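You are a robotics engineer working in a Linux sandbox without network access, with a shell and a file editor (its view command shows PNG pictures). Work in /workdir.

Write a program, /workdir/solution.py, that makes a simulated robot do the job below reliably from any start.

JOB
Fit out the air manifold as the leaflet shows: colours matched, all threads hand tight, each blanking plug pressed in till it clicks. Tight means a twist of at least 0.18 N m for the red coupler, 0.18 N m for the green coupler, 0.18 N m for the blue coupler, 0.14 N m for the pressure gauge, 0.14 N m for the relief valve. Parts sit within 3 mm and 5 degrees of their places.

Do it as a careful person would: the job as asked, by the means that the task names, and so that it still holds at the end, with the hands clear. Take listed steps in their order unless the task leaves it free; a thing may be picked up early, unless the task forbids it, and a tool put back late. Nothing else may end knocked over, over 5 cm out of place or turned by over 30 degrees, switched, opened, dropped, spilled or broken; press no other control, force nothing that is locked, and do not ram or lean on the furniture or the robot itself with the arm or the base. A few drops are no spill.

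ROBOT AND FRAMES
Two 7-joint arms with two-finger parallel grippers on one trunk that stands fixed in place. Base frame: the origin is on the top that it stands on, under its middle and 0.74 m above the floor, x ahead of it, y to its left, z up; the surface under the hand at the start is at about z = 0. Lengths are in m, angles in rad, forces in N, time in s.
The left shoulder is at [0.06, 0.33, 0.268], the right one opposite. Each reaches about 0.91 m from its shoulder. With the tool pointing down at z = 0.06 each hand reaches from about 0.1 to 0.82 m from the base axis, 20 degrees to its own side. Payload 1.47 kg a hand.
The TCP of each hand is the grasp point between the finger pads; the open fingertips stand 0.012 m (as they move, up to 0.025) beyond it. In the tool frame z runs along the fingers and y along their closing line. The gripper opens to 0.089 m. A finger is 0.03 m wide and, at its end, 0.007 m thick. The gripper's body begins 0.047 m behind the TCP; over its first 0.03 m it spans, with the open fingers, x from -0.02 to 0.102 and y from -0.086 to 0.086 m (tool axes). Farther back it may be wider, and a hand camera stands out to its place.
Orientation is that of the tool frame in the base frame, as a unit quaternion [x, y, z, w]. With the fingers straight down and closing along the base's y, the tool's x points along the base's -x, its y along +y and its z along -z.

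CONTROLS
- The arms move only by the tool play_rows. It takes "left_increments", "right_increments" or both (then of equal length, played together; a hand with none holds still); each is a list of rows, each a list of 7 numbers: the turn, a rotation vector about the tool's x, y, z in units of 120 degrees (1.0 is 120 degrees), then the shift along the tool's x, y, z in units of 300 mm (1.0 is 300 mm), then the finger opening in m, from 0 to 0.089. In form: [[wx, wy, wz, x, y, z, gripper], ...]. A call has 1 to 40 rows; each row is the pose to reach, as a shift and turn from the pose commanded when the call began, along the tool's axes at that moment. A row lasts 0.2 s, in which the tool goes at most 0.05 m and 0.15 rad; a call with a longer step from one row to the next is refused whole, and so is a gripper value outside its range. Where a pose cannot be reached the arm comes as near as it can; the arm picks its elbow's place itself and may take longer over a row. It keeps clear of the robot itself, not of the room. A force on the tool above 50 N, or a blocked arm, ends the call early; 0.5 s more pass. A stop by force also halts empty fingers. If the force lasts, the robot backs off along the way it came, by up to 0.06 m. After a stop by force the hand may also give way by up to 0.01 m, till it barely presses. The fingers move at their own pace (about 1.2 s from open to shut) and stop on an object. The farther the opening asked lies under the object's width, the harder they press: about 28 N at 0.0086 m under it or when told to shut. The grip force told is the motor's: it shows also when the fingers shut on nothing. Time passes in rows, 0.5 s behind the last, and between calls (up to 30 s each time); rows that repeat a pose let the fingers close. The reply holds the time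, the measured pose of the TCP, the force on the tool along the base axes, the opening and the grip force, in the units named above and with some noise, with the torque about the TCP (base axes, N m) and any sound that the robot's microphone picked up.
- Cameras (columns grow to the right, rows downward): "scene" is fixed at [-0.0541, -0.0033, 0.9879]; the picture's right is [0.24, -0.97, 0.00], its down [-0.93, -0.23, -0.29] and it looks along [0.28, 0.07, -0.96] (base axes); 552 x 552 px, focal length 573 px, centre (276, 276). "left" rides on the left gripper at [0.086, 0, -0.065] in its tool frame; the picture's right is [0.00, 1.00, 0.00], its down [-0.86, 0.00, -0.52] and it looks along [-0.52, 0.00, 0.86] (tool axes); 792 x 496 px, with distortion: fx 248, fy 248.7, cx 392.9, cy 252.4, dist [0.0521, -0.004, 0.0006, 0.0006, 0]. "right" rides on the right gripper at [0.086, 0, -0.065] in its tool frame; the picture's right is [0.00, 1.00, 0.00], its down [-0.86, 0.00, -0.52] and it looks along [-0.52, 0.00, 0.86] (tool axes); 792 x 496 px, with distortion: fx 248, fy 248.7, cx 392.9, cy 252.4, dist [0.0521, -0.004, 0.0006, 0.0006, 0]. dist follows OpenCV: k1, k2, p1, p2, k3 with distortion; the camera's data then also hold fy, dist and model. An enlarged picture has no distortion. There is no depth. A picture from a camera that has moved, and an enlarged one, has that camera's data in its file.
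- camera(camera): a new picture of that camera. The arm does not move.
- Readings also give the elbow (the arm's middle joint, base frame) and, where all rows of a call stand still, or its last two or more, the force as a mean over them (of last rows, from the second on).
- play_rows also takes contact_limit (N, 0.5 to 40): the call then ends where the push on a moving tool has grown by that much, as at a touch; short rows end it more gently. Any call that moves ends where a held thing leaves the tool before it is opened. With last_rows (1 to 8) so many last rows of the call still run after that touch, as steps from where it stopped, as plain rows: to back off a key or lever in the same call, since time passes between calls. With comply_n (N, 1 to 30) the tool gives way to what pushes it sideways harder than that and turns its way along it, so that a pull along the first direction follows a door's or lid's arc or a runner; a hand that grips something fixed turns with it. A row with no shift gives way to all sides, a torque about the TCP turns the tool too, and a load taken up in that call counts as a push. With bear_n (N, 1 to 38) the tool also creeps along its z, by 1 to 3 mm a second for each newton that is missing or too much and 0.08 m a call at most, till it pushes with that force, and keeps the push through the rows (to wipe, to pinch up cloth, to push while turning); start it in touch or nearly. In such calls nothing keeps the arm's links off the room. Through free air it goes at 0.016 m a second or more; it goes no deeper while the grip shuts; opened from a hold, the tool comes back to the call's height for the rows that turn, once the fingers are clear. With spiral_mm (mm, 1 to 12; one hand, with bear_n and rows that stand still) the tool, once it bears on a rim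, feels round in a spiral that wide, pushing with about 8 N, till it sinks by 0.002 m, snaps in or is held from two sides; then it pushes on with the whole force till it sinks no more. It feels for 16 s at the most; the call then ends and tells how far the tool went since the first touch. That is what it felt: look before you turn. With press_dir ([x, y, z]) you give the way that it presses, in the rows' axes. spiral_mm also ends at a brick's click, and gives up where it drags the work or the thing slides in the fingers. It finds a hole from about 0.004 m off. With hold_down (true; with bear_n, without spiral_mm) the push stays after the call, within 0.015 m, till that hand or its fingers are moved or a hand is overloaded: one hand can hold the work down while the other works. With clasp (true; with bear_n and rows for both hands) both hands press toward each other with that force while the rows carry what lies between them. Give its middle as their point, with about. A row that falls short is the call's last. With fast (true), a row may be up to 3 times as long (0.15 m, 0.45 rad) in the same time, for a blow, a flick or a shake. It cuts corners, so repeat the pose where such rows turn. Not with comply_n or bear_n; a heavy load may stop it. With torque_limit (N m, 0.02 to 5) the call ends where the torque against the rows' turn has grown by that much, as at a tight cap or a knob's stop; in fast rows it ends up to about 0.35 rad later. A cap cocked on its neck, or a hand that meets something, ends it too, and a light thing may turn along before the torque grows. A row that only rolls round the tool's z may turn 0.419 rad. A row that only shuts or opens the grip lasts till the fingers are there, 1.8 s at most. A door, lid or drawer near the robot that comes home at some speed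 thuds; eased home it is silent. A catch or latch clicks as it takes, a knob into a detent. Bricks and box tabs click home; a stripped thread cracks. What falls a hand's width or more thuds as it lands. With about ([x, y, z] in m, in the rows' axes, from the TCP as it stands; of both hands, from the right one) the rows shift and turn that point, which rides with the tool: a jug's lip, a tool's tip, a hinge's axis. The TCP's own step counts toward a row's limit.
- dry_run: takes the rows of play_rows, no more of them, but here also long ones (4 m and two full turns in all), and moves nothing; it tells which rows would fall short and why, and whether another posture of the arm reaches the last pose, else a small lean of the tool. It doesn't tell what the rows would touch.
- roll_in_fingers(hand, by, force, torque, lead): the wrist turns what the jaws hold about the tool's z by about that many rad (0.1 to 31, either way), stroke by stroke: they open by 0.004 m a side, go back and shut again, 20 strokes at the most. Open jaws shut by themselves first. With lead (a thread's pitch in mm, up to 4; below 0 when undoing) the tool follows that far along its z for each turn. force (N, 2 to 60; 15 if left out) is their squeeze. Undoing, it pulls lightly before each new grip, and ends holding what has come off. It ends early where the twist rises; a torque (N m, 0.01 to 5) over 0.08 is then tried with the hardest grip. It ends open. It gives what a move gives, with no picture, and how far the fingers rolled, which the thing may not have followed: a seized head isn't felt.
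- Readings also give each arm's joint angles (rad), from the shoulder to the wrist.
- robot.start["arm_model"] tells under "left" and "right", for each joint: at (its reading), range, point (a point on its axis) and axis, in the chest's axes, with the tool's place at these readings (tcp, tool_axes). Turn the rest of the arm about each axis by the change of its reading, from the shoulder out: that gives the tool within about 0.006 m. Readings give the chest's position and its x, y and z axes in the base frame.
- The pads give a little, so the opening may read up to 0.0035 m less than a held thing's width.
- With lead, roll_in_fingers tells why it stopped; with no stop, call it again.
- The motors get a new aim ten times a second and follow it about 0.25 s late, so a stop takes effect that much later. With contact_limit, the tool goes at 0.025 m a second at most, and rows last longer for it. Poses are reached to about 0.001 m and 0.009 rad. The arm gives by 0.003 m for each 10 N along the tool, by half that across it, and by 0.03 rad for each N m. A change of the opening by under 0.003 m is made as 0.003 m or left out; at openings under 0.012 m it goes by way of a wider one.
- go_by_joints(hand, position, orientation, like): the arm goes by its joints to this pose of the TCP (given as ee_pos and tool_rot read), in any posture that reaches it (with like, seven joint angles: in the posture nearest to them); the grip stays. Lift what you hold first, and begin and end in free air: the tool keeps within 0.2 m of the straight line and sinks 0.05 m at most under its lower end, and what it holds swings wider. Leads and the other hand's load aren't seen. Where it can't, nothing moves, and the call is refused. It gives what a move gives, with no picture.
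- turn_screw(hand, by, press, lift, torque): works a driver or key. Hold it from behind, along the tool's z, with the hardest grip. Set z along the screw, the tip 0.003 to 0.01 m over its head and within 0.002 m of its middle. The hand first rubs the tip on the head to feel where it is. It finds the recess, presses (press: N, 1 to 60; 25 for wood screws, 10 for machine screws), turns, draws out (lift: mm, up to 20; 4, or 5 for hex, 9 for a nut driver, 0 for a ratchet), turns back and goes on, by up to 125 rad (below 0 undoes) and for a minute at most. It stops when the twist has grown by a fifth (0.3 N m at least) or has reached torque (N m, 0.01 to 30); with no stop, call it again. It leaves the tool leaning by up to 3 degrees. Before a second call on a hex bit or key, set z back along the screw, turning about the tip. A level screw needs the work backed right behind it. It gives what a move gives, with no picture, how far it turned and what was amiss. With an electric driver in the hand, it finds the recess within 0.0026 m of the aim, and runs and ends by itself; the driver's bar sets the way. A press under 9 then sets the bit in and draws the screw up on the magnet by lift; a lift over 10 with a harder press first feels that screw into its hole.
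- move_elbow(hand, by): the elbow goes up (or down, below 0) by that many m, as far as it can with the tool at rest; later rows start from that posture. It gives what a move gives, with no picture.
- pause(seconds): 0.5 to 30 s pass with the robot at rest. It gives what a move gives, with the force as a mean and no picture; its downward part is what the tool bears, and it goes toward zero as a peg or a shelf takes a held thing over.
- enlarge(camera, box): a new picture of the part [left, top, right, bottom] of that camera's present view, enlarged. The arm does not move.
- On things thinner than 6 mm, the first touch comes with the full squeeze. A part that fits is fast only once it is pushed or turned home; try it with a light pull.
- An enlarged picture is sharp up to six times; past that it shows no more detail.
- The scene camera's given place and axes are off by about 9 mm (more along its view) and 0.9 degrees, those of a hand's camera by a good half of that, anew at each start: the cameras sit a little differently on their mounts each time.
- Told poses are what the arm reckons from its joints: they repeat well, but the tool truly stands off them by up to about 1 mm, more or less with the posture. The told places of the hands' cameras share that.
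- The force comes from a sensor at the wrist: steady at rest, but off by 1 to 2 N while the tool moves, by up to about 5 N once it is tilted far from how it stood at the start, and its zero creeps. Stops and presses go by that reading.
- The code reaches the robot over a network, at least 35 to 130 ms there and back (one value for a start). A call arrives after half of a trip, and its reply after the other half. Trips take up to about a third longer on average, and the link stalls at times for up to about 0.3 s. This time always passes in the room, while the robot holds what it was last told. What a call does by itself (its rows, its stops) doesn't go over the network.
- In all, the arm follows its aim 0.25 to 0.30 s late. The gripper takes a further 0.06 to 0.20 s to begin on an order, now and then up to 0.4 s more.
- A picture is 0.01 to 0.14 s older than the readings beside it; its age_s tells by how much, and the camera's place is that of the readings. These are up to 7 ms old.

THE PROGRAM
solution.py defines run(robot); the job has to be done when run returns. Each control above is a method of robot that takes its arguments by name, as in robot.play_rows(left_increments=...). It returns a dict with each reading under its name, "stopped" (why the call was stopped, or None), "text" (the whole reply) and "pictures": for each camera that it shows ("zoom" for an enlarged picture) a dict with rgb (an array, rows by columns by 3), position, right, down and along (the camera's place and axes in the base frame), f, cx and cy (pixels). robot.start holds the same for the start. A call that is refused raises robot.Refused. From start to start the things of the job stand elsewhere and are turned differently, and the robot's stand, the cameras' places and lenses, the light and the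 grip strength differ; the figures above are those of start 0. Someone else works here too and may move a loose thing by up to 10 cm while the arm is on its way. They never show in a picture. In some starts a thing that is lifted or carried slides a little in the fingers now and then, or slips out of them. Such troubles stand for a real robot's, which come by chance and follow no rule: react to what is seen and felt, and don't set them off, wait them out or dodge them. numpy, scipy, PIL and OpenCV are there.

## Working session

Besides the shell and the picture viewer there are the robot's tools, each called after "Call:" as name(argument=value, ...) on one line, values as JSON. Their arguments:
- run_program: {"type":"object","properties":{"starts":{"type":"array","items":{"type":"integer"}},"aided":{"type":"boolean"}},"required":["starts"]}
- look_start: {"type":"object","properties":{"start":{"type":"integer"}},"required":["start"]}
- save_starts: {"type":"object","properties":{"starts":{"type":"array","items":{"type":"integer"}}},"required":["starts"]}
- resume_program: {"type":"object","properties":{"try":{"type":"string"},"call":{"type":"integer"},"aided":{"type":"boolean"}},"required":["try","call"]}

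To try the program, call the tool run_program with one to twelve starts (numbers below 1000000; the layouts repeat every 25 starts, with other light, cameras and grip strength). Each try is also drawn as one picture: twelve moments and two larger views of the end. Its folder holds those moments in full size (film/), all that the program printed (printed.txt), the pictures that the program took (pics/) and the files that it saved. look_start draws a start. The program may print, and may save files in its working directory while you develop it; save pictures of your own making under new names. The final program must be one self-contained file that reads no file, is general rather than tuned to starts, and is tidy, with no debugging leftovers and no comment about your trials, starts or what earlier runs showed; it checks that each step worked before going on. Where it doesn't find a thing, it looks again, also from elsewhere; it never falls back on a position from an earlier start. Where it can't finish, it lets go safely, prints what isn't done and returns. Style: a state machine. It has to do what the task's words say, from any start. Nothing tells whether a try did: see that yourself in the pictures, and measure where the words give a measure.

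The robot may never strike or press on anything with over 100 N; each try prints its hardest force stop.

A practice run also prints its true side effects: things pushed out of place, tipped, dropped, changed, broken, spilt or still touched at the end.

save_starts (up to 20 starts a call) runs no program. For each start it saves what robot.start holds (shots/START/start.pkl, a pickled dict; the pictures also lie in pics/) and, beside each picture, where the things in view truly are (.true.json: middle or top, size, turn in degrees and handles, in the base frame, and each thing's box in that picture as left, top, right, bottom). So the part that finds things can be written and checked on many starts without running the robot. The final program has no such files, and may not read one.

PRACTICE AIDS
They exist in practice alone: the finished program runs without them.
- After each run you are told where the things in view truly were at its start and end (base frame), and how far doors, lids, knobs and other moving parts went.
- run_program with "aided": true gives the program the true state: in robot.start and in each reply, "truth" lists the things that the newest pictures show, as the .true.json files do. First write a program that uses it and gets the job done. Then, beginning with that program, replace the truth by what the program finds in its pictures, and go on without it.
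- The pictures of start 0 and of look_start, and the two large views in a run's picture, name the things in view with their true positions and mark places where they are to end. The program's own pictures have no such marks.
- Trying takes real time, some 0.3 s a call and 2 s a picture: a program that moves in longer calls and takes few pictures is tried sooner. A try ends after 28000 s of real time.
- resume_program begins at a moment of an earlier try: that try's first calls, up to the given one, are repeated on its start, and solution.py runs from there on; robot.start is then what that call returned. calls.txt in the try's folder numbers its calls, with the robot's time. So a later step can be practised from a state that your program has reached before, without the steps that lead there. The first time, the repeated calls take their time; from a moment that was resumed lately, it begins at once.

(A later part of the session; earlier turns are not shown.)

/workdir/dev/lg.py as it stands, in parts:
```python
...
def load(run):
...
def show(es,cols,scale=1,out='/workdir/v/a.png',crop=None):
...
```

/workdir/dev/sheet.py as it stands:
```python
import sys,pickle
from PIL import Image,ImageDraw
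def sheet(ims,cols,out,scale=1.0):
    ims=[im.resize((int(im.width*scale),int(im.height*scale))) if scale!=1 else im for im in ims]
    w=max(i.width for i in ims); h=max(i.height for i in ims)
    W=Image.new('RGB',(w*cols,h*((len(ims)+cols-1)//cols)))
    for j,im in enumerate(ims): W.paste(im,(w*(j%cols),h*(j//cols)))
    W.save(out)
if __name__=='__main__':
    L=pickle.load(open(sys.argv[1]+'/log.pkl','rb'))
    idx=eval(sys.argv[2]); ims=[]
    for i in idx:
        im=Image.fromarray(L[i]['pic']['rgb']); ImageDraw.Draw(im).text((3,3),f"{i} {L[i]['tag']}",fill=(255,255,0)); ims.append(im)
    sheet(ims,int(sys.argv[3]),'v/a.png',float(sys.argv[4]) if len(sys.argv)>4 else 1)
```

Call:
run_program(starts=[0,3,4,10,13,16,17,18], aided=true)

```text
start 0: the program ran to its end; ended at 925 s after 365 calls; force stops 0; side effects: none; picture: runs/022_start0/film.png
truly, at the start (base frame, m): sealing ring middle [0.263, 0.385, 0.015], turned -114.0 degrees; sealing ring middle [0.231, 0.312, 0.015], turned -114.0 degrees; sealing ring middle [0.212, -0.199, 0.015], turned -55.0 degrees; red coupler middle [0.291, 0.285, 0.028], turned -114.0 degrees; red blanking plug middle [0.352, 0.259, 0.027], turned -114.0 degrees; green coupler middle [0.266, -0.162, 0.028], turned -55.0 degrees; green blanking plug middle [0.321, -0.124, 0.027], turned -55.0 degrees; blue coupler middle [0.312, -0.227, 0.028], turned -55.0 degrees; blue blanking plug middle [0.366, -0.19, 0.027], turned -55.0 degrees; pressure gauge middle [0.366, 0.342, 0.024], turned -114.0 degrees; relief valve middle [0.258, -0.265, 0.029], turned -55.0 degrees; leaflet middle [0.562, 0.105, 0.133], turned -86.0 degrees; parts board middle [0.289, -0.195, 0.011], turned -55.0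 degrees; parts board middle [0.307, 0.322, 0.011], turned -114.0 degrees
truly, at the end (base frame, m): sealing ring middle [0.195, -0.041, 0.048], turned 139.0 degrees; sealing ring middle [0.196, 0.02, 0.048], turned -127.0 degrees; sealing ring middle [0.196, 0.082, 0.048], turned -42.0 degrees; red coupler middle [0.195, 0.082, 0.073], turned -151.0 degrees; red blanking plug middle [0.195, 0.082, 0.101], turned -137.0 degrees; green coupler middle [0.195, 0.02, 0.073], turned -16.0 degrees; green blanking plug middle [0.195, 0.02, 0.101], turned -56.0 degrees; blue coupler middle [0.195, -0.042, 0.073], turned -18.0 degrees; blue blanking plug middle [0.195, -0.042, 0.101], turned -19.0 degrees; pressure gauge middle [0.195, 0.155, 0.065], turned -135.0 degrees; relief valve middle [0.195, -0.105, 0.07], turned -30.0 degrees; parts board middle [0.29, -0.194, 0.011], turned -55.0 degrees; parts board middle [0.307, 0.322, 0.011], turned -114.0 degrees; leaflet middle [0.562, 0.105, 0.133], turned -86.0 degrees
left 18 0.13812397777276594 [-4.6293 -1.1675 -2.4119  3.3084  0.9874 -8.6469] Manifold(middle=array([0.1954, 0.02  , 0.    ]), along=array([0.0005, 1.    , 0.    ]))
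right 18 0.11513898722885689 [ 4.0401 -7.8549 -5.9799  5.7004  2.7609  5.8799] Manifold(middle=array([0.196 , 0.0199, 0.    ]), along=array([-0.0017,  1.    ,  0.    ]))
found 11
[78] sealing ring on the red port: left flip=False lean=0.0 cost=0.6+0.4
sealing ring on the red port proud -0.86
[101] sealing ring on the green port: right flip=False lean=0.0 cost=1.0+0.4
sealing ring on the green port proud -0.4
[130] sealing ring on the blue port: left flip=False lean=-0.13 cost=1.9+2.0
sealing ring on the blue port proud -0.65
[153] coupler on the red port: left flip=False lean=0.0 cost=0.6+0.1
coupler on the red port proud -0.95
[178] coupler on the green port: right flip=False lean=0.0 cost=0.1+0.1
coupler on the green port proud -1.42
[203] coupler on the blue port: right flip=False lean=0.0 cost=0.3+0.1
coupler on the blue port proud -1.36
[227] pressure gauge on the gauge port: left flip=False lean=0.0 cost=1.5+0.6
pressure gauge on the gauge port proud 0.46
[251] relief valve on the valve port: left flip=False lean=0.0 cost=0.9+0.2
relief valve on the valve port proud -1.08
[279] blanking plug on the red port: left flip=False lean=0.0 cost=0.8+0.2
snap at 26 [-3.3  9.3 26.6]
blanking plug on the red port proud -0.12
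[307] blanking plug on the green port: right flip=False lean=0.0 cost=0.2+0.2
snap at 32 [ -4.8 -12.2  33. ]
blanking plug on the green port proud -0.27
[337] blanking plug on the blue port: right flip=False lean=0.0 cost=0.9+0.1
snap at 26 [-4.8 -9.  25.8]
blanking plug on the blue port proud -0.87

start 3: the program ran to its end; ended at 884 s after 359 calls; force stops 0; side effects: none; picture: runs/022_start3/film.png
truly, at the start (base frame, m): sealing ring middle [0.26, 0.322, 0.015], turned -60.0 degrees; sealing ring middle [0.3, 0.253, 0.015], turned -60.0 degrees; sealing ring middle [0.179, -0.162, 0.015], turned -83.0 degrees; red coupler middle [0.357, 0.286, 0.028], turned -60.0 degrees; red blanking plug middle [0.414, 0.319, 0.027], turned -60.0 degrees; green coupler middle [0.245, -0.154, 0.028], turned -83.0 degrees; green blanking plug middle [0.31, -0.146, 0.026], turned -83.0 degrees; blue coupler middle [0.254, -0.233, 0.028], turned -83.0 degrees; blue blanking plug middle [0.319, -0.226, 0.026], turned -83.0 degrees; pressure gauge middle [0.355, 0.379, 0.024], turned -60.0 degrees; relief valve middle [0.188, -0.241, 0.029], turned -83.0 degrees; parts board middle [0.249, -0.194, 0.011], turned -83.0 degrees; leaflet middle [0.585, 0.041, 0.133], turned -91.0 degrees; parts board middle [0.337, 0.321, 0.011], turned -60.0 degrees
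truly, at the end (base frame, m): sealing ring middle [0.195, -0.043, 0.048], turned -97.0 degrees; sealing ring middle [0.195, 0.082, 0.048], turned 169.0 degrees; sealing ring middle [0.195, 0.02, 0.048], turned -59.0 degrees; red coupler middle [0.195, 0.082, 0.073], turned -79.0 degrees; red blanking plug middle [0.195, 0.082, 0.101], turned -95.0 degrees; green coupler middle [0.195, 0.02, 0.073], turned -102.0 degrees; green blanking plug middle [0.195, 0.02, 0.101], turned -57.0 degrees; blue coupler middle [0.195, -0.042, 0.073], turned -45.0 degrees; blue blanking plug middle [0.195, -0.042, 0.101], turned -58.0 degrees; pressure gauge middle [0.195, 0.155, 0.065], turned -126.0 degrees; relief valve middle [0.195, -0.105, 0.07], turned -80.0 degrees; parts board middle [0.249, -0.194, 0.011], turned -83.0 degrees; parts board middle [0.337, 0.32, 0.011], turned -60.0 degrees; leaflet middle [0.585, 0.041, 0.133], turned -91.0 degrees; can of leak finder middle [0.605, 0.52, 0.103], turned -90.0 degrees
left 18 0.12175306354875123 [-2.673  -0.773  -8.7894  1.7501 -9.2209 -6.5272] Manifold(middle=array([0.1948, 0.0195, 0.    ]), along=array([-0.001,  1.   ,  0.   ]))
right 18 0.11911759736181617 [  0.8284   1.0937  -0.2946  -7.5755  -2.0643 -11.2136] Manifold(middle=array([0.194 , 0.0198, 0.    ]), along=array([0.0038, 1.    , 0.    ]))
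found 11
[78] sealing ring on the red port: left flip=False lean=0.0 cost=0.2+0.4
sealing ring on the red port proud -1.36
[99] sealing ring on the green port: left flip=False lean=0.0 cost=0.4+0.3
sealing ring on the green port proud -0.4
[123] sealing ring on the blue port: right flip=False lean=0.0 cost=1.1+0.4
sealing ring on the blue port proud -0.81
[150] coupler on the red port: left flip=False lean=0.0 cost=1.0+0.2
coupler on the red port proud -1.29
[176] coupler on the green port: right flip=False lean=0.0 cost=0.2+0.1
coupler on the green port proud -1.48
[200] coupler on the blue port: left flip=False lean=0.0 cost=0.7+0.1
coupler on the blue port proud -0.55
[227] pressure gauge on the gauge port: left flip=False lean=0.0 cost=1.1+0.7
pressure gauge on the gauge port proud -0.2
[252] relief valve on the valve port: left flip=False lean=0.0 cost=0.7+0.1
relief valve on the valve port proud -1.64
[277] blanking plug on the red port: left flip=False lean=0.0 cost=2.1+0.1
snap at 26 [-3.5  9.7 25.1]
blanking plug on the red port proud -0.38
[305] blanking plug on the green port: right flip=False lean=0.0 cost=0.1+0.1
snap at 20 [-2.  -7.4 21. ]
blanking plug on the green port proud -0.37
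[332] blanking plug on the blue port: right flip=False lean=0.0 cost=0.3+0.0
snap at 20 [-4.7 -7.2 20.3]
blanking plug on the blue port proud -1.1

start 4: the program ran to its end; ended at 924 s after 362 calls; force stops 0; side effects: none; picture: runs/022_start4/film.png
truly, at the start (base frame, m): sealing ring middle [0.294, 0.309, 0.015], turned -91.0 degrees; sealing ring middle [0.292, 0.229, 0.015], turned -91.0 degrees; sealing ring middle [0.253, -0.16, 0.015], turned -113.0 degrees; red coupler middle [0.358, 0.228, 0.028], turned -91.0 degrees; red blanking plug middle [0.424, 0.227, 0.027], turned -91.0 degrees; green coupler middle [0.314, -0.186, 0.028], turned -113.0 degrees; green blanking plug middle [0.375, -0.212, 0.027], turned -113.0 degrees; blue coupler middle [0.283, -0.26, 0.028], turned -113.0 degrees; blue blanking plug middle [0.343, -0.285, 0.027], turned -113.0 degrees; pressure gauge middle [0.405, 0.309, 0.024], turned -91.0 degrees; relief valve middle [0.222, -0.234, 0.029], turned -113.0 degrees; parts board middle [0.298, -0.223, 0.011], turned -113.0 degrees; leaflet middle [0.576, 0.02, 0.133], turned -90.0 degrees; parts board middle [0.359, 0.268, 0.011], turned -91.0 degrees
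truly, at the end (base frame, m): sealing ring middle [0.195, -0.041, 0.048], turned -127.0 degrees; sealing ring middle [0.195, 0.021, 0.048], turned -141.0 degrees; sealing ring middle [0.196, 0.082, 0.048], turned -126.0 degrees; red coupler middle [0.195, 0.082, 0.073], turned -102.0 degrees; red blanking plug middle [0.195, 0.082, 0.101], turned -115.0 degrees; green coupler middle [0.195, 0.02, 0.073], turned -171.0 degrees; green blanking plug middle [0.195, 0.02, 0.101], turned -89.0 degrees; blue coupler middle [0.195, -0.042, 0.073], turned -48.0 degrees; blue blanking plug middle [0.195, -0.042, 0.101], turned -89.0 degrees; pressure gauge middle [0.195, 0.155, 0.065], turned -40.0 degrees; relief valve middle [0.195, -0.105, 0.07], turned -95.0 degrees; parts board middle [0.299, -0.222, 0.011], turned -113.0 degrees; parts board middle [0.359, 0.268, 0.011], turned -91.0 degrees; can of leak finder middle [0.605, 0.52, 0.103], turned -90.0 degrees; leaflet middle [0.576, 0.02, 0.133], turned -90.0 degrees
left 18 0.13257348046661066 [ 4.295   1.1305  1.8167 -1.7542 -4.4152  1.8794] Manifold(middle=array([0.195 , 0.0202, 0.    ]), along=array([-0.0001,  1.    ,  0.    ]))
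right 18 0.12506577155151596 [-8.6069  3.0763  4.6194  3.8131  0.9978 -8.0012] Manifold(middle=array([0.1955, 0.0205, 0.    ]), along=array([-0.0001,  1.    ,  0.    ]))
found 11
[80] sealing ring on the red port: right flip=False lean=0.0 cost=0.1+0.4
sealing ring on the red port proud -0.94
[102] sealing ring on the green port: left flip=False lean=0.0 cost=0.2+0.4
sealing ring on the green port proud -0.35
[124] sealing ring on the blue port: left flip=False lean=0.0 cost=0.6+0.3
sealing ring on the blue port proud -0.77
[145] coupler on the red port: left flip=False lean=0.0 cost=1.0+0.1
coupler on the red port proud -1.41
[171] coupler on the green port: right flip=False lean=0.0 cost=0.1+0.1
coupler on the green port proud -0.9
[197] coupler on the blue port: right flip=False lean=0.0 cost=0.7+0.1
coupler on the blue port proud -1.15
[221] pressure gauge on the gauge port: left flip=False lean=0.0 cost=2.1+0.6
pressure gauge on the gauge port proud 0.17
[246] relief valve on the valve port: left flip=False lean=0.0 cost=0.7+0.1
relief valve on the valve port proud -1.64
[274] blanking plug on the red port: left flip=False lean=0.0 cost=2.2+0.2
snap at 26 [-2.4  9.7 26.5]
blanking plug on the red port proud 0.43
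[302] blanking plug on the green port: right flip=False lean=0.0 cost=1.3+0.1
snap at 26 [-2.  -8.9 24.9]
blanking plug on the green port proud -0.2
[332] blanking plug on the blue port: right flip=False lean=0.0 cost=0.7+0.0
snap at 32 [ -3.8 -10.2  31.9]
blanking plug on the blue port proud -0.78

start 10: the program ran to its end; ended at 667 s after 254 calls; force stops 0; side effects: none; picture: runs/022_start10/film.png
truly, at the start (base frame, m): sealing ring middle [0.29, 0.342, 0.015], turned -106.0 degrees; sealing ring middle [0.268, 0.265, 0.015], turned -106.0 degrees; sealing ring middle [0.222, -0.218, 0.015], turned -93.0 degrees; red coupler middle [0.331, 0.246, 0.028], turned -106.0 degrees; red blanking plug middle [0.395, 0.228, 0.027], turned -106.0 degrees; green coupler middle [0.288, -0.222, 0.028], turned -93.0 degrees; green blanking plug middle [0.354, -0.225, 0.027], turned -93.0 degrees; blue coupler middle [0.284, -0.302, 0.028], turned -93.0 degrees; blue blanking plug middle [0.35, -0.305, 0.027], turned -93.0 degrees; pressure gauge middle [0.397, 0.312, 0.024], turned -106.0 degrees; relief valve middle [0.218, -0.298, 0.029], turned -93.0 degrees; leaflet middle [0.58, 0.019, 0.133], turned -90.0 degrees; parts board middle [0.286, -0.262, 0.011], turned -93.0 degrees; parts board middle [0.342, 0.285, 0.011], turned -106.0 degrees
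truly, at the end (base frame, m): sealing ring middle [0.195, 0.021, 0.048], turned -154.0 degrees; sealing ring middle [0.195, -0.043, 0.048], turned -129.0 degrees; sealing ring middle [0.195, 0.082, 0.048], turned -21.0 degrees; red coupler middle [0.195, 0.082, 0.073], turned -121.0 degrees; red blanking plug middle [0.394, 0.228, 0.027], turned -106.0 degrees; green coupler middle [0.195, 0.02, 0.073], turned -53.0 degrees; green blanking plug middle [0.354, -0.225, 0.027], turned -93.0 degrees; blue coupler middle [0.195, -0.042, 0.073], turned -51.0 degrees; blue blanking plug middle [0.35, -0.305, 0.027], turned -93.0 degrees; pressure gauge middle [0.195, 0.155, 0.065], turned -67.0 degrees; relief valve middle [0.218, -0.298, 0.029], turned -93.0 degrees; parts board middle [0.342, 0.285, 0.011], turned -106.0 degrees; parts board middle [0.286, -0.262, 0.011], turned -93.0 degrees; leaflet middle [0.58, 0.019, 0.133], turned -90.0 degrees
left 15 0.1902591663241618 [ 3.6048  1.1606  0.3438 -4.3658  7.2085  4.6543] Manifold(middle=array([0.1955, 0.0206, 0.    ]), along=array([-0.0053,  1.    ,  0.    ]))
right 16 0.12507686934238255 [ -2.5356   0.456    1.4199   3.5139 -10.8891 -10.7278] Manifold(middle=array([0.1958, 0.0212, 0.    ]), along=array([-0.0042,  1.    ,  0.    ]))
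found 11
[78] sealing ring on the red port: left flip=False lean=0.0 cost=0.6+0.4
sealing ring on the red port proud -1.44
[103] sealing ring on the green port: left flip=False lean=0.0 cost=0.7+0.3
sealing ring on the green port proud 0.1
[124] sealing ring on the blue port: right flip=False lean=0.0 cost=0.9+0.4
sealing ring on the blue port proud -0.96
[150] coupler on the red port: left flip=False lean=0.0 cost=0.4+0.2
coupler on the red port proud -1.18
[177] coupler on the green port: right flip=False lean=0.0 cost=0.2+0.1
coupler on the green port proud -0.98
[202] coupler on the blue port: right flip=False lean=0.0 cost=0.8+0.1
coupler on the blue port proud -1.23
[225] pressure gauge on the gauge port: left flip=False lean=0.0 cost=2.0+0.6
pressure gauge on the gauge port proud 0.34
[250] relief valve on the valve port: left flip=False lean=0.0 cost=0.9+0.1
relief valve on the valve port: no free way for the left arm
not done: relief valve on the valve port
not done: blanking plug on the red port
not done: blanking plug on the green port
not done: blanking plug on the blue port

start 13: the program ran to its end; ended at 498 s after 234 calls; force stops 0; side effects: air coupler blue is still touched; picture: runs/022_start13/film.png
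truly, at the start (base frame, m): sealing ring middle [0.249, 0.372, 0.015], turned -125.0 degrees; sealing ring middle [0.203, 0.307, 0.015], turned -125.0 degrees; sealing ring middle [0.216, -0.312, 0.015], turned -58.0 degrees; red coupler middle [0.257, 0.269, 0.028], turned -125.0 degrees; red blanking plug middle [0.311, 0.23, 0.027], turned -125.0 degrees; green coupler middle [0.271, -0.276, 0.028], turned -58.0 degrees; green blanking plug middle [0.327, -0.241, 0.027], turned -58.0 degrees; blue coupler middle [0.314, -0.344, 0.028], turned -58.0 degrees; blue blanking plug middle [0.37, -0.309, 0.027], turned -58.0 degrees; pressure gauge middle [0.341, 0.31, 0.024], turned -125.0 degrees; relief valve middle [0.258, -0.379, 0.029], turned -58.0 degrees; leaflet middle [0.555, -0.054, 0.133], turned -88.0 degrees; parts board middle [0.293, -0.31, 0.011], turned -58.0 degrees
truly, at the end (base frame, m): sealing ring middle [0.195, -0.042, 0.048], turned 141.0 degrees; sealing ring middle [0.196, 0.082, 0.048], turned -127.0 degrees; sealing ring middle [0.196, 0.02, 0.048], turned -43.0 degrees; red coupler middle [0.195, 0.082, 0.073], turned -127.0 degrees; red blanking plug middle [0.311, 0.23, 0.027], turned -125.0 degrees; green coupler middle [0.195, 0.02, 0.073], turned -58.0 degrees; green blanking plug middle [0.327, -0.241, 0.027], turned -58.0 degrees; blue coupler middle [0.195, -0.042, 0.077], turned -21.0 degrees; blue blanking plug middle [0.37, -0.309, 0.027], turned -58.0 degrees; pressure gauge middle [0.341, 0.31, 0.024], turned -125.0 degrees; relief valve middle [0.258, -0.379, 0.029], turned -58.0 degrees; parts board middle [0.293, -0.31, 0.011], turned -58.0 degrees; parts board middle [0.28, 0.301, 0.011], turned -125.0 degrees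; leaflet middle [0.555, -0.054, 0.133], turned -88.0 degrees; can of leak finder middle [0.605, 0.52, 0.103], turned -90.0 degrees
left 18 0.09008311110776308 [ 0.0353  0.3118  0.7385  8.4052 -0.4284 -3.2797] Manifold(middle=array([0.1952, 0.0202, 0.    ]), along=array([-0.0033,  1.    ,  0.    ]))
right 16 0.11014818003118673 [ 1.3428 -4.9925 -0.2107  5.8392  8.0241  3.9351] Manifold(middle=array([0.1954, 0.0189, 0.    ]), along=array([0.0004, 1.    , 0.    ]))
found 11
[79] sealing ring on the red port: right flip=False lean=0.0 cost=1.0+0.4
sealing ring on the red port proud -0.66
[106] sealing ring on the green port: left flip=False lean=0.0 cost=1.0+0.4
sealing ring on the green port proud -1.78
[135] sealing ring on the blue port: left flip=False lean=-0.13 cost=2.4+1.9
sealing ring on the blue port proud -0.9
[156] coupler on the red port: right flip=False lean=0.0 cost=0.9+0.1
coupler on the red port proud -0.79
[186] coupler on the green port: left flip=False lean=0.0 cost=0.9+0.1
coupler on the green port proud -0.83
[214] coupler on the blue port: right flip=False lean=0.0 cost=0.4+0.1
coupler on the blue port: the part does not go down on its port
not done: coupler on the blue port
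not done: pressure gauge on the gauge port
not done: relief valve on the valve port
not done: blanking plug on the red port
not done: blanking plug on the green port
not done: blanking plug on the blue port

start 16: the program ran to its end; ended at 914 s after 361 calls; force stops 0; side effects: none; picture: runs/022_start16/film.png
truly, at the start (base frame, m): sealing ring middle [0.284, 0.377, 0.015], turned -100.0 degrees; sealing ring middle [0.27, 0.298, 0.015], turned -100.0 degrees; sealing ring middle [0.244, -0.194, 0.015], turned -77.0 degrees; red coupler middle [0.335, 0.287, 0.028], turned -100.0 degrees; red blanking plug middle [0.4, 0.275, 0.027], turned -100.0 degrees; green coupler middle [0.308, -0.179, 0.028], turned -77.0 degrees; green blanking plug middle [0.373, -0.165, 0.027], turned -77.0 degrees; blue coupler middle [0.326, -0.258, 0.028], turned -77.0 degrees; blue blanking plug middle [0.39, -0.243, 0.027], turned -77.0 degrees; pressure gauge middle [0.394, 0.359, 0.024], turned -100.0 degrees; relief valve middle [0.261, -0.272, 0.029], turned -77.0 degrees; leaflet middle [0.582, 0.098, 0.133], turned -92.0 degrees; parts board middle [0.317, -0.219, 0.011], turned -77.0 degrees; parts board middle [0.342, 0.326, 0.011], turned -100.0 degrees
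truly, at the end (base frame, m): sealing ring middle [0.195, 0.021, 0.048], turned -160.0 degrees; sealing ring middle [0.196, -0.042, 0.048], turned -52.0 degrees; sealing ring middle [0.195, 0.082, 0.048], turned -41.0 degrees; red coupler middle [0.195, 0.082, 0.073], turned -109.0 degrees; red blanking plug middle [0.195, 0.082, 0.101], turned -124.0 degrees; green coupler middle [0.195, 0.02, 0.073], turned -34.0 degrees; green blanking plug middle [0.195, 0.02, 0.101], turned -54.0 degrees; blue coupler middle [0.195, -0.042, 0.073], turned -24.0 degrees; blue blanking plug middle [0.195, -0.042, 0.101], turned -54.0 degrees; pressure gauge middle [0.195, 0.155, 0.065], turned -58.0 degrees; relief valve middle [0.195, -0.105, 0.07], turned -87.0 degrees; parts board middle [0.317, -0.218, 0.011], turned -78.0 degrees; parts board middle [0.342, 0.326, 0.011], turned -100.0 degrees; can of leak finder middle [0.605, 0.52, 0.103], turned -90.0 degrees; leaflet middle [0.582, 0.098, 0.133], turned -92.0 degrees
left 18 0.09681988838049684 [ -4.8763   1.073   -8.8157  -0.5958  14.1516 -10.1201] Manifold(middle=array([0.1947, 0.0211, 0.    ]), along=array([-0.0027,  1.    ,  0.    ]))
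right 18 0.13036649825574015 [ 2.1957  0.4443 -3.0929  5.1212  1.1981 12.9638] Manifold(middle=array([0.1962, 0.0207, 0.    ]), along=array([0.0067, 1.    , 0.    ]))
found 11
[78] sealing ring on the red port: left flip=False lean=0.0 cost=0.6+0.4
sealing ring on the red port proud -1.64
[101] sealing ring on the green port: left flip=False lean=0.0 cost=0.8+0.3
sealing ring on the green port proud 0.43
[122] sealing ring on the blue port: right flip=False lean=0.0 cost=1.0+0.4
sealing ring on the blue port proud -0.77
[149] coupler on the red port: left flip=False lean=0.0 cost=0.5+0.1
coupler on the red port proud -1.62
[174] coupler on the green port: right flip=False lean=0.0 cost=0.1+0.1
coupler on the green port proud -0.99
[200] coupler on the blue port: right flip=False lean=0.0 cost=0.5+0.1
coupler on the blue port proud -0.37
[223] pressure gauge on the gauge port: left flip=False lean=0.0 cost=1.8+0.6
pressure gauge on the gauge port proud 0.15
[248] relief valve on the valve port: left flip=False lean=0.0 cost=0.9+0.1
relief valve on the valve port proud -1.5
[275] blanking plug on the red port: left flip=False lean=0.0 cost=1.7+0.2
snap at 20 [-2.8  7.  18.4]
blanking plug on the red port proud -0.89
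[302] blanking plug on the green port: right flip=False lean=0.0 cost=1.3+0.1
snap at 20 [-2.5 -7.1 21.4]
blanking plug on the green port proud -0.21
[331] blanking plug on the blue port: right flip=False lean=0.0 cost=1.6+0.0
snap at 38 [ -5.4 -11.   36.8]
blanking plug on the blue port proud -0.72

start 17: the program ran to its end; ended at 885 s after 369 calls; force stops 0; side effects: none; picture: runs/022_start17/film.png
truly, at the start (base frame, m): sealing ring middle [0.214, 0.366, 0.015], turned -82.0 degrees; sealing ring middle [0.226, 0.287, 0.015], turned -82.0 degrees; sealing ring middle [0.253, -0.295, 0.015], turned -58.0 degrees; red coupler middle [0.291, 0.296, 0.028], turned -82.0 degrees; red blanking plug middle [0.356, 0.306, 0.027], turned -82.0 degrees; green coupler middle [0.309, -0.26, 0.028], turned -58.0 degrees; green blanking plug middle [0.365, -0.224, 0.027], turned -58.0 degrees; blue coupler middle [0.352, -0.327, 0.028], turned -58.0 degrees; blue blanking plug middle [0.408, -0.292, 0.027], turned -58.0 degrees; pressure gauge middle [0.324, 0.384, 0.024], turned -82.0 degrees; relief valve middle [0.296, -0.363, 0.029], turned -58.0 degrees; leaflet middle [0.55, 0.099, 0.133], turned -87.0 degrees; parts board middle [0.331, -0.294, 0.011], turned -58.0 degrees; parts board middle [0.285, 0.336, 0.011], turned -82.0 degrees
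truly, at the end (base frame, m): sealing ring middle [0.195, -0.043, 0.048], turned 67.0 degrees; sealing ring middle [0.195, 0.082, 0.048], turned -46.0 degrees; sealing ring middle [0.195, 0.021, 0.048], turned -34.0 degrees; red coupler middle [0.195, 0.082, 0.073], turned -113.0 degrees; red blanking plug middle [0.195, 0.082, 0.101], turned -142.0 degrees; green coupler middle [0.195, 0.02, 0.073], turned -7.0 degrees; green blanking plug middle [0.195, 0.02, 0.101], turned -21.0 degrees; blue coupler middle [0.195, -0.042, 0.073], turned -18.0 degrees; blue blanking plug middle [0.195, -0.042, 0.101], turned -10.0 degrees; pressure gauge middle [0.195, 0.155, 0.065], turned -30.0 degrees; relief valve middle [0.195, -0.105, 0.07], turned -19.0 degrees; parts board middle [0.285, 0.336, 0.011], turned -82.0 degrees; leaflet middle [0.55, 0.099, 0.133], turned -87.0 degrees; parts board middle [0.331, -0.293, 0.011], turned -58.0 degrees; can of leak finder middle [0.605, 0.52, 0.103], turned -90.0 degrees
left 15 0.1068174619073519 [-4.0254 -0.6915  1.2349  3.1549 -5.0088 -9.315 ] Manifold(middle=array([0.1957, 0.0198, 0.    ]), along=array([-0.0021,  1.    ,  0.    ]))
right 16 0.10529874549199447 [1.592  1.8118 0.6038 2.9859 5.8384 3.5723] Manifold(middle=array([0.1957, 0.0204, 0.    ]), along=array([-0.002,  1.   ,  0.   ]))
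found 11
[77] sealing ring on the red port: right flip=False lean=0.0 cost=0.9+0.4
sealing ring on the red port proud -0.1
[103] sealing ring on the green port: left flip=False lean=0.0 cost=1.0+0.4
sealing ring on the green port proud 0.28
[129] sealing ring on the blue port: right flip=False lean=-0.13 cost=3.0+2.0
sealing ring on the blue port proud -0.26
[160] coupler on the red port: left flip=False lean=0.0 cost=0.6+0.1
coupler on the red port proud -1.32
[184] coupler on the green port: right flip=False lean=0.0 cost=0.2+0.1
coupler on the green port proud -1.04
[209] coupler on the blue port: right flip=False lean=0.0 cost=1.1+0.1
coupler on the blue port proud -0.97
[233] pressure gauge on the gauge port: left flip=False lean=0.0 cost=0.6+0.7
pressure gauge on the gauge port proud 0.09
[258] relief valve on the valve port: right flip=False lean=0.0 cost=0.6+0.1
relief valve on the valve port proud -1.41
[283] blanking plug on the red port: left flip=False lean=0.0 cost=0.9+0.1
snap at 20 [-5.6  7.7 19.9]
blanking plug on the red port proud -0.19
[310] blanking plug on the green port: right flip=False lean=0.0 cost=1.0+0.2
snap at 26 [-4.9 -9.8 27.6]
blanking plug on the green port proud 0.17
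[339] blanking plug on the blue port: right flip=False lean=0.0 cost=1.8+0.0
snap at 32 [ -5.6 -11.7  33.1]
blanking plug on the blue port proud 0.58

start 18: the program ran to its end; ended at 422 s after 219 calls; force stops 0; side effects: air coupler blue is still touched; picture: runs/022_start18/film.png
truly, at the start (base frame, m): sealing ring middle [0.303, 0.383, 0.015], turned -127.0 degrees; sealing ring middle [0.255, 0.319, 0.015], turned -127.0 degrees; sealing ring middle [0.243, -0.205, 0.015], turned -102.0 degrees; red coupler middle [0.308, 0.279, 0.028], turned -127.0 degrees; red blanking plug middle [0.361, 0.24, 0.027], turned -127.0 degrees; green coupler middle [0.307, -0.219, 0.028], turned -102.0 degrees; green blanking plug middle [0.372, -0.232, 0.027], turned -102.0 degrees; blue coupler middle [0.291, -0.297, 0.028], turned -102.0 degrees; blue blanking plug middle [0.356, -0.311, 0.027], turned -102.0 degrees; pressure gauge middle [0.393, 0.318, 0.024], turned -127.0 degrees; relief valve middle [0.227, -0.284, 0.029], turned -102.0 degrees; leaflet middle [0.583, 0.012, 0.133], turned -91.0 degrees; parts board middle [0.299, -0.258, 0.011], turned -102.0 degrees; parts board middle [0.332, 0.311, 0.011], turned -127.0 degrees
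truly, at the end (base frame, m): sealing ring middle [0.195, 0.082, 0.048], turned -162.0 degrees; sealing ring middle [0.195, -0.043, 0.048], turned -139.0 degrees; sealing ring middle [0.195, 0.02, 0.048], turned -127.0 degrees; red coupler middle [0.195, 0.082, 0.073], turned -159.0 degrees; red blanking plug middle [0.361, 0.24, 0.027], turned -127.0 degrees; green coupler middle [0.195, 0.02, 0.073], turned -48.0 degrees; green blanking plug middle [0.372, -0.232, 0.027], turned -102.0 degrees; blue coupler middle [0.195, -0.042, 0.077], turned -51.0 degrees; blue blanking plug middle [0.356, -0.31, 0.027], turned -102.0 degrees; pressure gauge middle [0.393, 0.318, 0.024], turned -127.0 degrees; relief valve middle [0.227, -0.284, 0.029], turned -102.0 degrees; parts board middle [0.299, -0.258, 0.011], turned -102.0 degrees; leaflet middle [0.583, 0.012, 0.133], turned -91.0 degrees; parts board middle [0.332, 0.311, 0.011], turned -127.0 degrees
left 18 0.13692679322565152 [ 0.7311  2.4641 -4.583   2.499   5.4785  2.7216] Manifold(middle=array([0.1947, 0.0198, 0.    ]), along=array([-0.0055,  1.    ,  0.    ]))
right 18 0.13285956414771213 [-1.7777 -3.9576 -1.2672 -4.4108  3.3083 -5.2854] Manifold(middle=array([0.1948, 0.0209, 0.    ]), along=array([0.0019, 1.    , 0.    ]))
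found 11
[78] sealing ring on the red port: left flip=False lean=0.0 cost=0.4+0.4
sealing ring on the red port proud -1.39
[99] sealing ring on the green port: left flip=False lean=0.0 cost=0.6+0.3
sealing ring on the green port proud -0.98
[124] sealing ring on the blue port: right flip=False lean=0.0 cost=1.1+0.4
sealing ring on the blue port proud 0.02
[151] coupler on the red port: left flip=False lean=0.0 cost=0.3+0.1
coupler on the red port proud -1.28
[175] coupler on the green port: right flip=False lean=0.0 cost=0.1+0.1
coupler on the green port proud -1.27
[201] coupler on the blue port: right flip=False lean=0.0 cost=0.7+0.1
coupler on the blue port: the part does not go down on its port
not done: coupler on the blue port
not done: pressure gauge on the gauge port
not done: relief valve on the valve port
not done: blanking plug on the red port
not done: blanking plug on the green port
not done: blanking plug on the blue port
```

```bash
cd /workdir/dev && cat > tr.py <<'E'
from lg import *
np.set_printoptions(precision=1,suppress=True,linewidth=250)
log=load(sys.argv[1]); a,b=map(int,sys.argv[2].split('-')); name=sys.argv[3]
side=None;pos={}
for e in log:
    r=e.get('reply')
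    if not r: continue
    for s in('left','right'):
        if s+'_ee_pos' in r: pos[s]=np.array(r[s+'_ee_pos'])
    kw=e['kw']; side=kw.get('hand') or kw.get('camera') or ('left' if 'left_increments' in kw else 'right')
    if a<=e['n']<=b:
        for t in r.get('truth',[]):
            if name in t['name']: print(e['n'],e['name'][:6],e['tag'][:8],np.array(t['centre'])*1e3,'tilt',t['tilt'],'yaw',t['yaw'],'rel',(np.array(t['centre'])-pos.get(side,0))*1e3)
E
python3 calls.py 022_start13 214-240; python3 tr.py 022_start13 214-240 'blue coupler'; python3 calls.py 022_start18 201-240; python3 tr.py 022_start18 201-240 'blue coupler'
```

```text
214 check green  l play_r  6r [  0.   -0.1 -49. ] -> [195.2  20.5 195. ] F [ 0.3 -0.1  0.3] w 40.3 t 466.4 
215 grasp blue c l go_by_   -> [345.4 239.3 319.6] F [ 0.1 -0.4  0.1] w 40.3 t 468.4 
216 grasp blue c r play_r  1r [0 0 0] -> [ 341.1 -432.6  319.9] F [-0.1 -0.3  0.4] w 45.2 t 470.2 
217 grasp blue c r go_by_   -> [ 313.9 -343.5  194.4] F [-0.2 -0.3  0.6] w 45.2 t 472.0 
219 grasp blue c r play_r  6r [  0.2   1.  104. ] -> [ 314.2 -344.3   91.2] F [-0.3 -0.2  0.3] w 45.2 t 473.9 
221 grasp blue c r play_r  3r [0.3 0.3 4. ] -> [ 315.6 -344.2   87. ] F [-0.2 -0.2  0.5] w 45.2 t 475.3 
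222 grasp blue c r play_r {'contact_limit': 5} 13r [-0. -0. 44.] -> [ 314.8 -344.1   42.9] F [-0.3  0.1  0.6] w 45.2 t 478.5 
223 grasp blue c r play_r  1r [0 0 0] -> [ 314.9 -344.1   42.9] F [-0.2  0.1  0.6] w 25.8 t 479.9 
225 grasp blue c r play_r  7r [  0.   0. -20.] -> [ 315.3 -344.5   63.1] F [-0.2  0.  -0.6] w 25.8 t 481.9 
226 grasp blue c r play_r  9r [   0.    0. -132.] -> [ 315.  -344.3  195. ] F [-0.5 -0.1 -0.5] w 25.8 t 484.4 
227 carry blue c r go_by_   -> [ 305.  -183.3  197.6] F [-0.1 -0.1 -0.4] w 25.8 t 485.8 
228 carry blue c r go_by_   -> [194.8 -42.4 195.1] F [ 0.   0.  -0.6] w 25.8 t 487.4 
229 carry blue c r play_r  5r [-0.  0. 73.] -> [195.5 -43.5 121.9] F [-0.5  0.2 -0.6] w 25.8 t 489.0 
232 seat blue co r play_r  5r [-0.3  0.1 21. ] -> [195.5 -43.5 100.9] F [-0.1 -0.1 -0.5] w 25.8 t 490.8 
233 seat blue co r play_r {'contact_limit': 7} 8r [-0.  -0.  11.5] -> [195.  -42.2  94.6] F [-0.7  3.2 -0.1] w 25.8 t 492.4 stopped in row 5 (right hand): CONTACT
234 seat blue co r play_r {'bear_n': 10, 'spiral_mm': 3} 10r [0 0 0] -> [195.  -42.   94.6] F [0.1 0.7 0.9] w 25.8 t 497.8 the right tool went since the first touch: [-0.0001, 0.0, 0.0] | stopped in row 10 (right hand): it sank and bears again, or is held from two sides
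214 play_r check gr [ 314. -344.   28.] tilt 0 yaw -58.0 rel [ 118.8 -364.5 -167. ]
215 go_by_ grasp bl [ 314. -344.   28.] tilt 0 yaw -58.0 rel [ -31.4 -583.3 -291.6]
216 play_r grasp bl [ 314. -344.   28.] tilt 0 yaw -58.0 rel [ -27.1   88.6 -291.9]
217 go_by_ grasp bl [ 314. -344.   28.] tilt 0 yaw -58.0 rel [   0.1   -0.5 -166.4]
218 enlarg grasp bl [ 314. -344.   28.] tilt 0 yaw -58.0 rel [   0.1   -0.5 -166.4]
219 play_r grasp bl [ 314. -344.   28.] tilt 0 yaw -58.0 rel [ -0.2   0.3 -63.2]
220 enlarg grasp bl [ 314. -344.   28.] tilt 0 yaw -58.0 rel [ -0.2   0.3 -63.2]
221 play_r grasp bl [ 314. -344.   28.] tilt 0 yaw -58.0 rel [ -1.6   0.2 -59. ]
222 play_r grasp bl [ 314. -344.   28.] tilt 0 yaw -58.0 rel [ -0.8   0.1 -14.9]
223 play_r grasp bl [ 315. -345.   28.] tilt 0 yaw -57.0 rel [  0.1  -0.9 -14.9]
224 enlarg grasp bl [ 315. -345.   28.] tilt 0 yaw -57.0 rel [  0.1  -0.9 -14.9]
225 play_r grasp bl [ 315. -345.   45.] tilt 0 yaw -57.0 rel [ -0.3  -0.5 -18.1]
226 play_r grasp bl [ 315. -345.  177.] tilt 0 yaw -57.0 rel [  0.   -0.7 -18. ]
227 go_by_ carry bl [ 305. -184.  180.] tilt 0 yaw -39.0 rel [  0.   -0.7 -17.6]
228 go_by_ carry bl [195. -43. 177.] tilt 0 yaw -21.0 rel [  0.2  -0.6 -18.1]
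229 play_r carry bl [195. -44. 104.] tilt 0 yaw -21.0 rel [ -0.5  -0.5 -17.9]
230 enlarg carry bl [195. -44. 104.] tilt 0 yaw -21.0 rel [ -0.5  -0.5 -17.9]
231 enlarg carry bl [195. -44. 104.] tilt 0 yaw -21.0 rel [ -0.5  -0.5 -17.9]
232 play_r seat blu [196. -44.  83.] tilt 0 yaw -21.0 rel [  0.5  -0.5 -17.9]
233 play_r seat blu [195. -42.  77.] tilt 0 yaw -21.0 rel [  0.    0.2 -17.6]
234 play_r seat blu [195. -42.  77.] tilt 0 yaw -21.0 rel [  0.    0.  -17.6]
201 check green  r play_r  6r [  0.7  -0.  -49. ] -> [195.2  20.3 195.3] F [ 0.5  0.6 -0.1] w 40.5 t 393.2 
202 grasp blue c r play_r  1r [0 0 0] -> [195.2  20.3 195.1] F [0.1 0.5 0.2] w 45.3 t 394.9 
203 grasp blue c r go_by_   -> [ 290.2 -296.2  194.9] F [0.5 0.4 0.1] w 45.3 t 396.6 
205 grasp blue c r play_r  6r [  0.4  -0.  104. ] -> [ 290.7 -295.8   91.2] F [ 0.7 -0.1  0.3] w 45.3 t 398.5 
207 grasp blue c r play_r  3r [0.  0.3 4. ] -> [ 290.9 -295.8   87. ] F [0.7 0.7 0.6] w 45.3 t 399.9 
208 grasp blue c r play_r {'contact_limit': 5} 14r [-0. -0. 44.] -> [ 291.6 -296.2   43.2] F [0.9 0.2 0.6] w 45.3 t 403.3 
209 grasp blue c r play_r  1r [0 0 0] -> [ 291.6 -296.2   43.2] F [0.9 0.1 1.1] w 26.1 t 404.7 
211 grasp blue c r play_r  6r [  0.   0. -20.] -> [ 291.3 -296.3   62.9] F [ 0.5  0.3 -0.7] w 26.1 t 406.6 
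212 grasp blue c r play_r  9r [   0.    0. -132.] -> [ 291.  -295.9  195.6] F [ 0.8 -0.1 -0.9] w 26.1 t 409.0 
213 carry blue c r go_by_   -> [194.9 -40.9 194.9] F [ 0.7  0.2 -0.3] w 26.1 t 411.1 
214 carry blue c r play_r  5r [ 0.  0. 73.] -> [194.6 -40.8 121.9] F [ 0.8  0.6 -0.6] w 26.1 t 413.6 
217 seat blue co r play_r  5r [-0.4 -0.1 21. ] -> [194.5 -41.4 100.7] F [0.8 0.4 0.6] w 26.1 t 415.4 
218 seat blue co r play_r {'contact_limit': 7} 8r [-0.   0.  11.5] -> [194.4 -41.6 100.7] F [0.4 0.1 1.2] w 26.1 t 416.5 stopped in row 3 (right hand): CONTACT
219 seat blue co r play_r {'bear_n': 10, 'spiral_mm': 3} 10r [0 0 0] -> [195.2 -45.4  95.3] F [0.7 0.9 1.1] w 26.1 t 422.3 the right tool went since the first touch: [0.0006, -0.0042, -0.0055] | stopped in row 10 (right hand): it sank and bears again, or is held from two sides
201 play_r check gr [ 291. -297.   28.] tilt 0 yaw -102.0 rel [  95.8 -317.3 -167.3]
202 play_r grasp bl [ 291. -297.   28.] tilt 0 yaw -102.0 rel [  95.8 -317.3 -167.1]
203 go_by_ grasp bl [ 291. -297.   28.] tilt 0 yaw -102.0 rel [   0.8   -0.8 -166.9]
204 enlarg grasp bl [ 291. -297.   28.] tilt 0 yaw -102.0 rel [   0.8   -0.8 -166.9]
205 play_r grasp bl [ 291. -297.   28.] tilt 0 yaw -102.0 rel [  0.3  -1.2 -63.2]
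206 enlarg grasp bl [ 291. -297.   28.] tilt 0 yaw -102.0 rel [  0.3  -1.2 -63.2]
207 play_r grasp bl [ 291. -297.   28.] tilt 0 yaw -102.0 rel [  0.1  -1.2 -59. ]
208 play_r grasp bl [ 291. -297.   28.] tilt 0 yaw -102.0 rel [ -0.6  -0.8 -15.2]
209 play_r grasp bl [ 291. -296.   28.] tilt 0 yaw -100.0 rel [ -0.6   0.2 -15.2]
210 enlarg grasp bl [ 291. -296.   28.] tilt 0 yaw -100.0 rel [ -0.6   0.2 -15.2]
211 play_r grasp bl [ 291. -296.   48.] tilt 0 yaw -100.0 rel [ -0.3   0.3 -14.9]
212 play_r grasp bl [ 290. -296.  177.] tilt 0 yaw -99.0 rel [ -1.   -0.1 -18.6]
213 go_by_ carry bl [195. -38. 177.] tilt 0 yaw -51.0 rel [  0.1   2.9 -17.9]
214 play_r carry bl [194. -38. 104.] tilt 0 yaw -51.0 rel [ -0.6   2.8 -17.9]
215 enlarg carry bl [194. -38. 104.] tilt 0 yaw -51.0 rel [ -0.6   2.8 -17.9]
216 enlarg carry bl [194. -38. 103.] tilt 0 yaw -51.0 rel [ -0.6   2.8 -18.9]
217 play_r seat blu [194. -38.  83.] tilt 0 yaw -51.0 rel [ -0.5   3.4 -17.7]
218 play_r seat blu [194. -38.  83.] tilt 0 yaw -51.0 rel [ -0.4   3.6 -17.7]
219 play_r seat blu [195. -42.  77.] tilt 0 yaw -51.0 rel [ -0.2   3.4 -18.3]
```

```bash
cd /workdir/dev && python3 - <<'E'
from lg import *
log=load('022_start18')+load('022_start17')[230:]
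es=[]
for i,e in enumerate(log):
    if e['name']=='enlarge' and ((e['tag'].startswith('carry') and log[i-1]['name']=='enlarge') or (e['tag'].startswith('grasp') and len(log[i-1]['kw'].get('left_increments',log[i-1]['kw'].get('right_increments',[])))==1)):
        es.append(e)
print(len(es),[e['n'] for e in es])
show(es[:2]+es[10:20],4,0.5)
E
```

```text
22 [87, 93, 111, 118, 137, 145, 161, 167, 186, 192, 210, 216, 243, 249, 268, 274, 293, 299, 320, 326, 349, 355]
```

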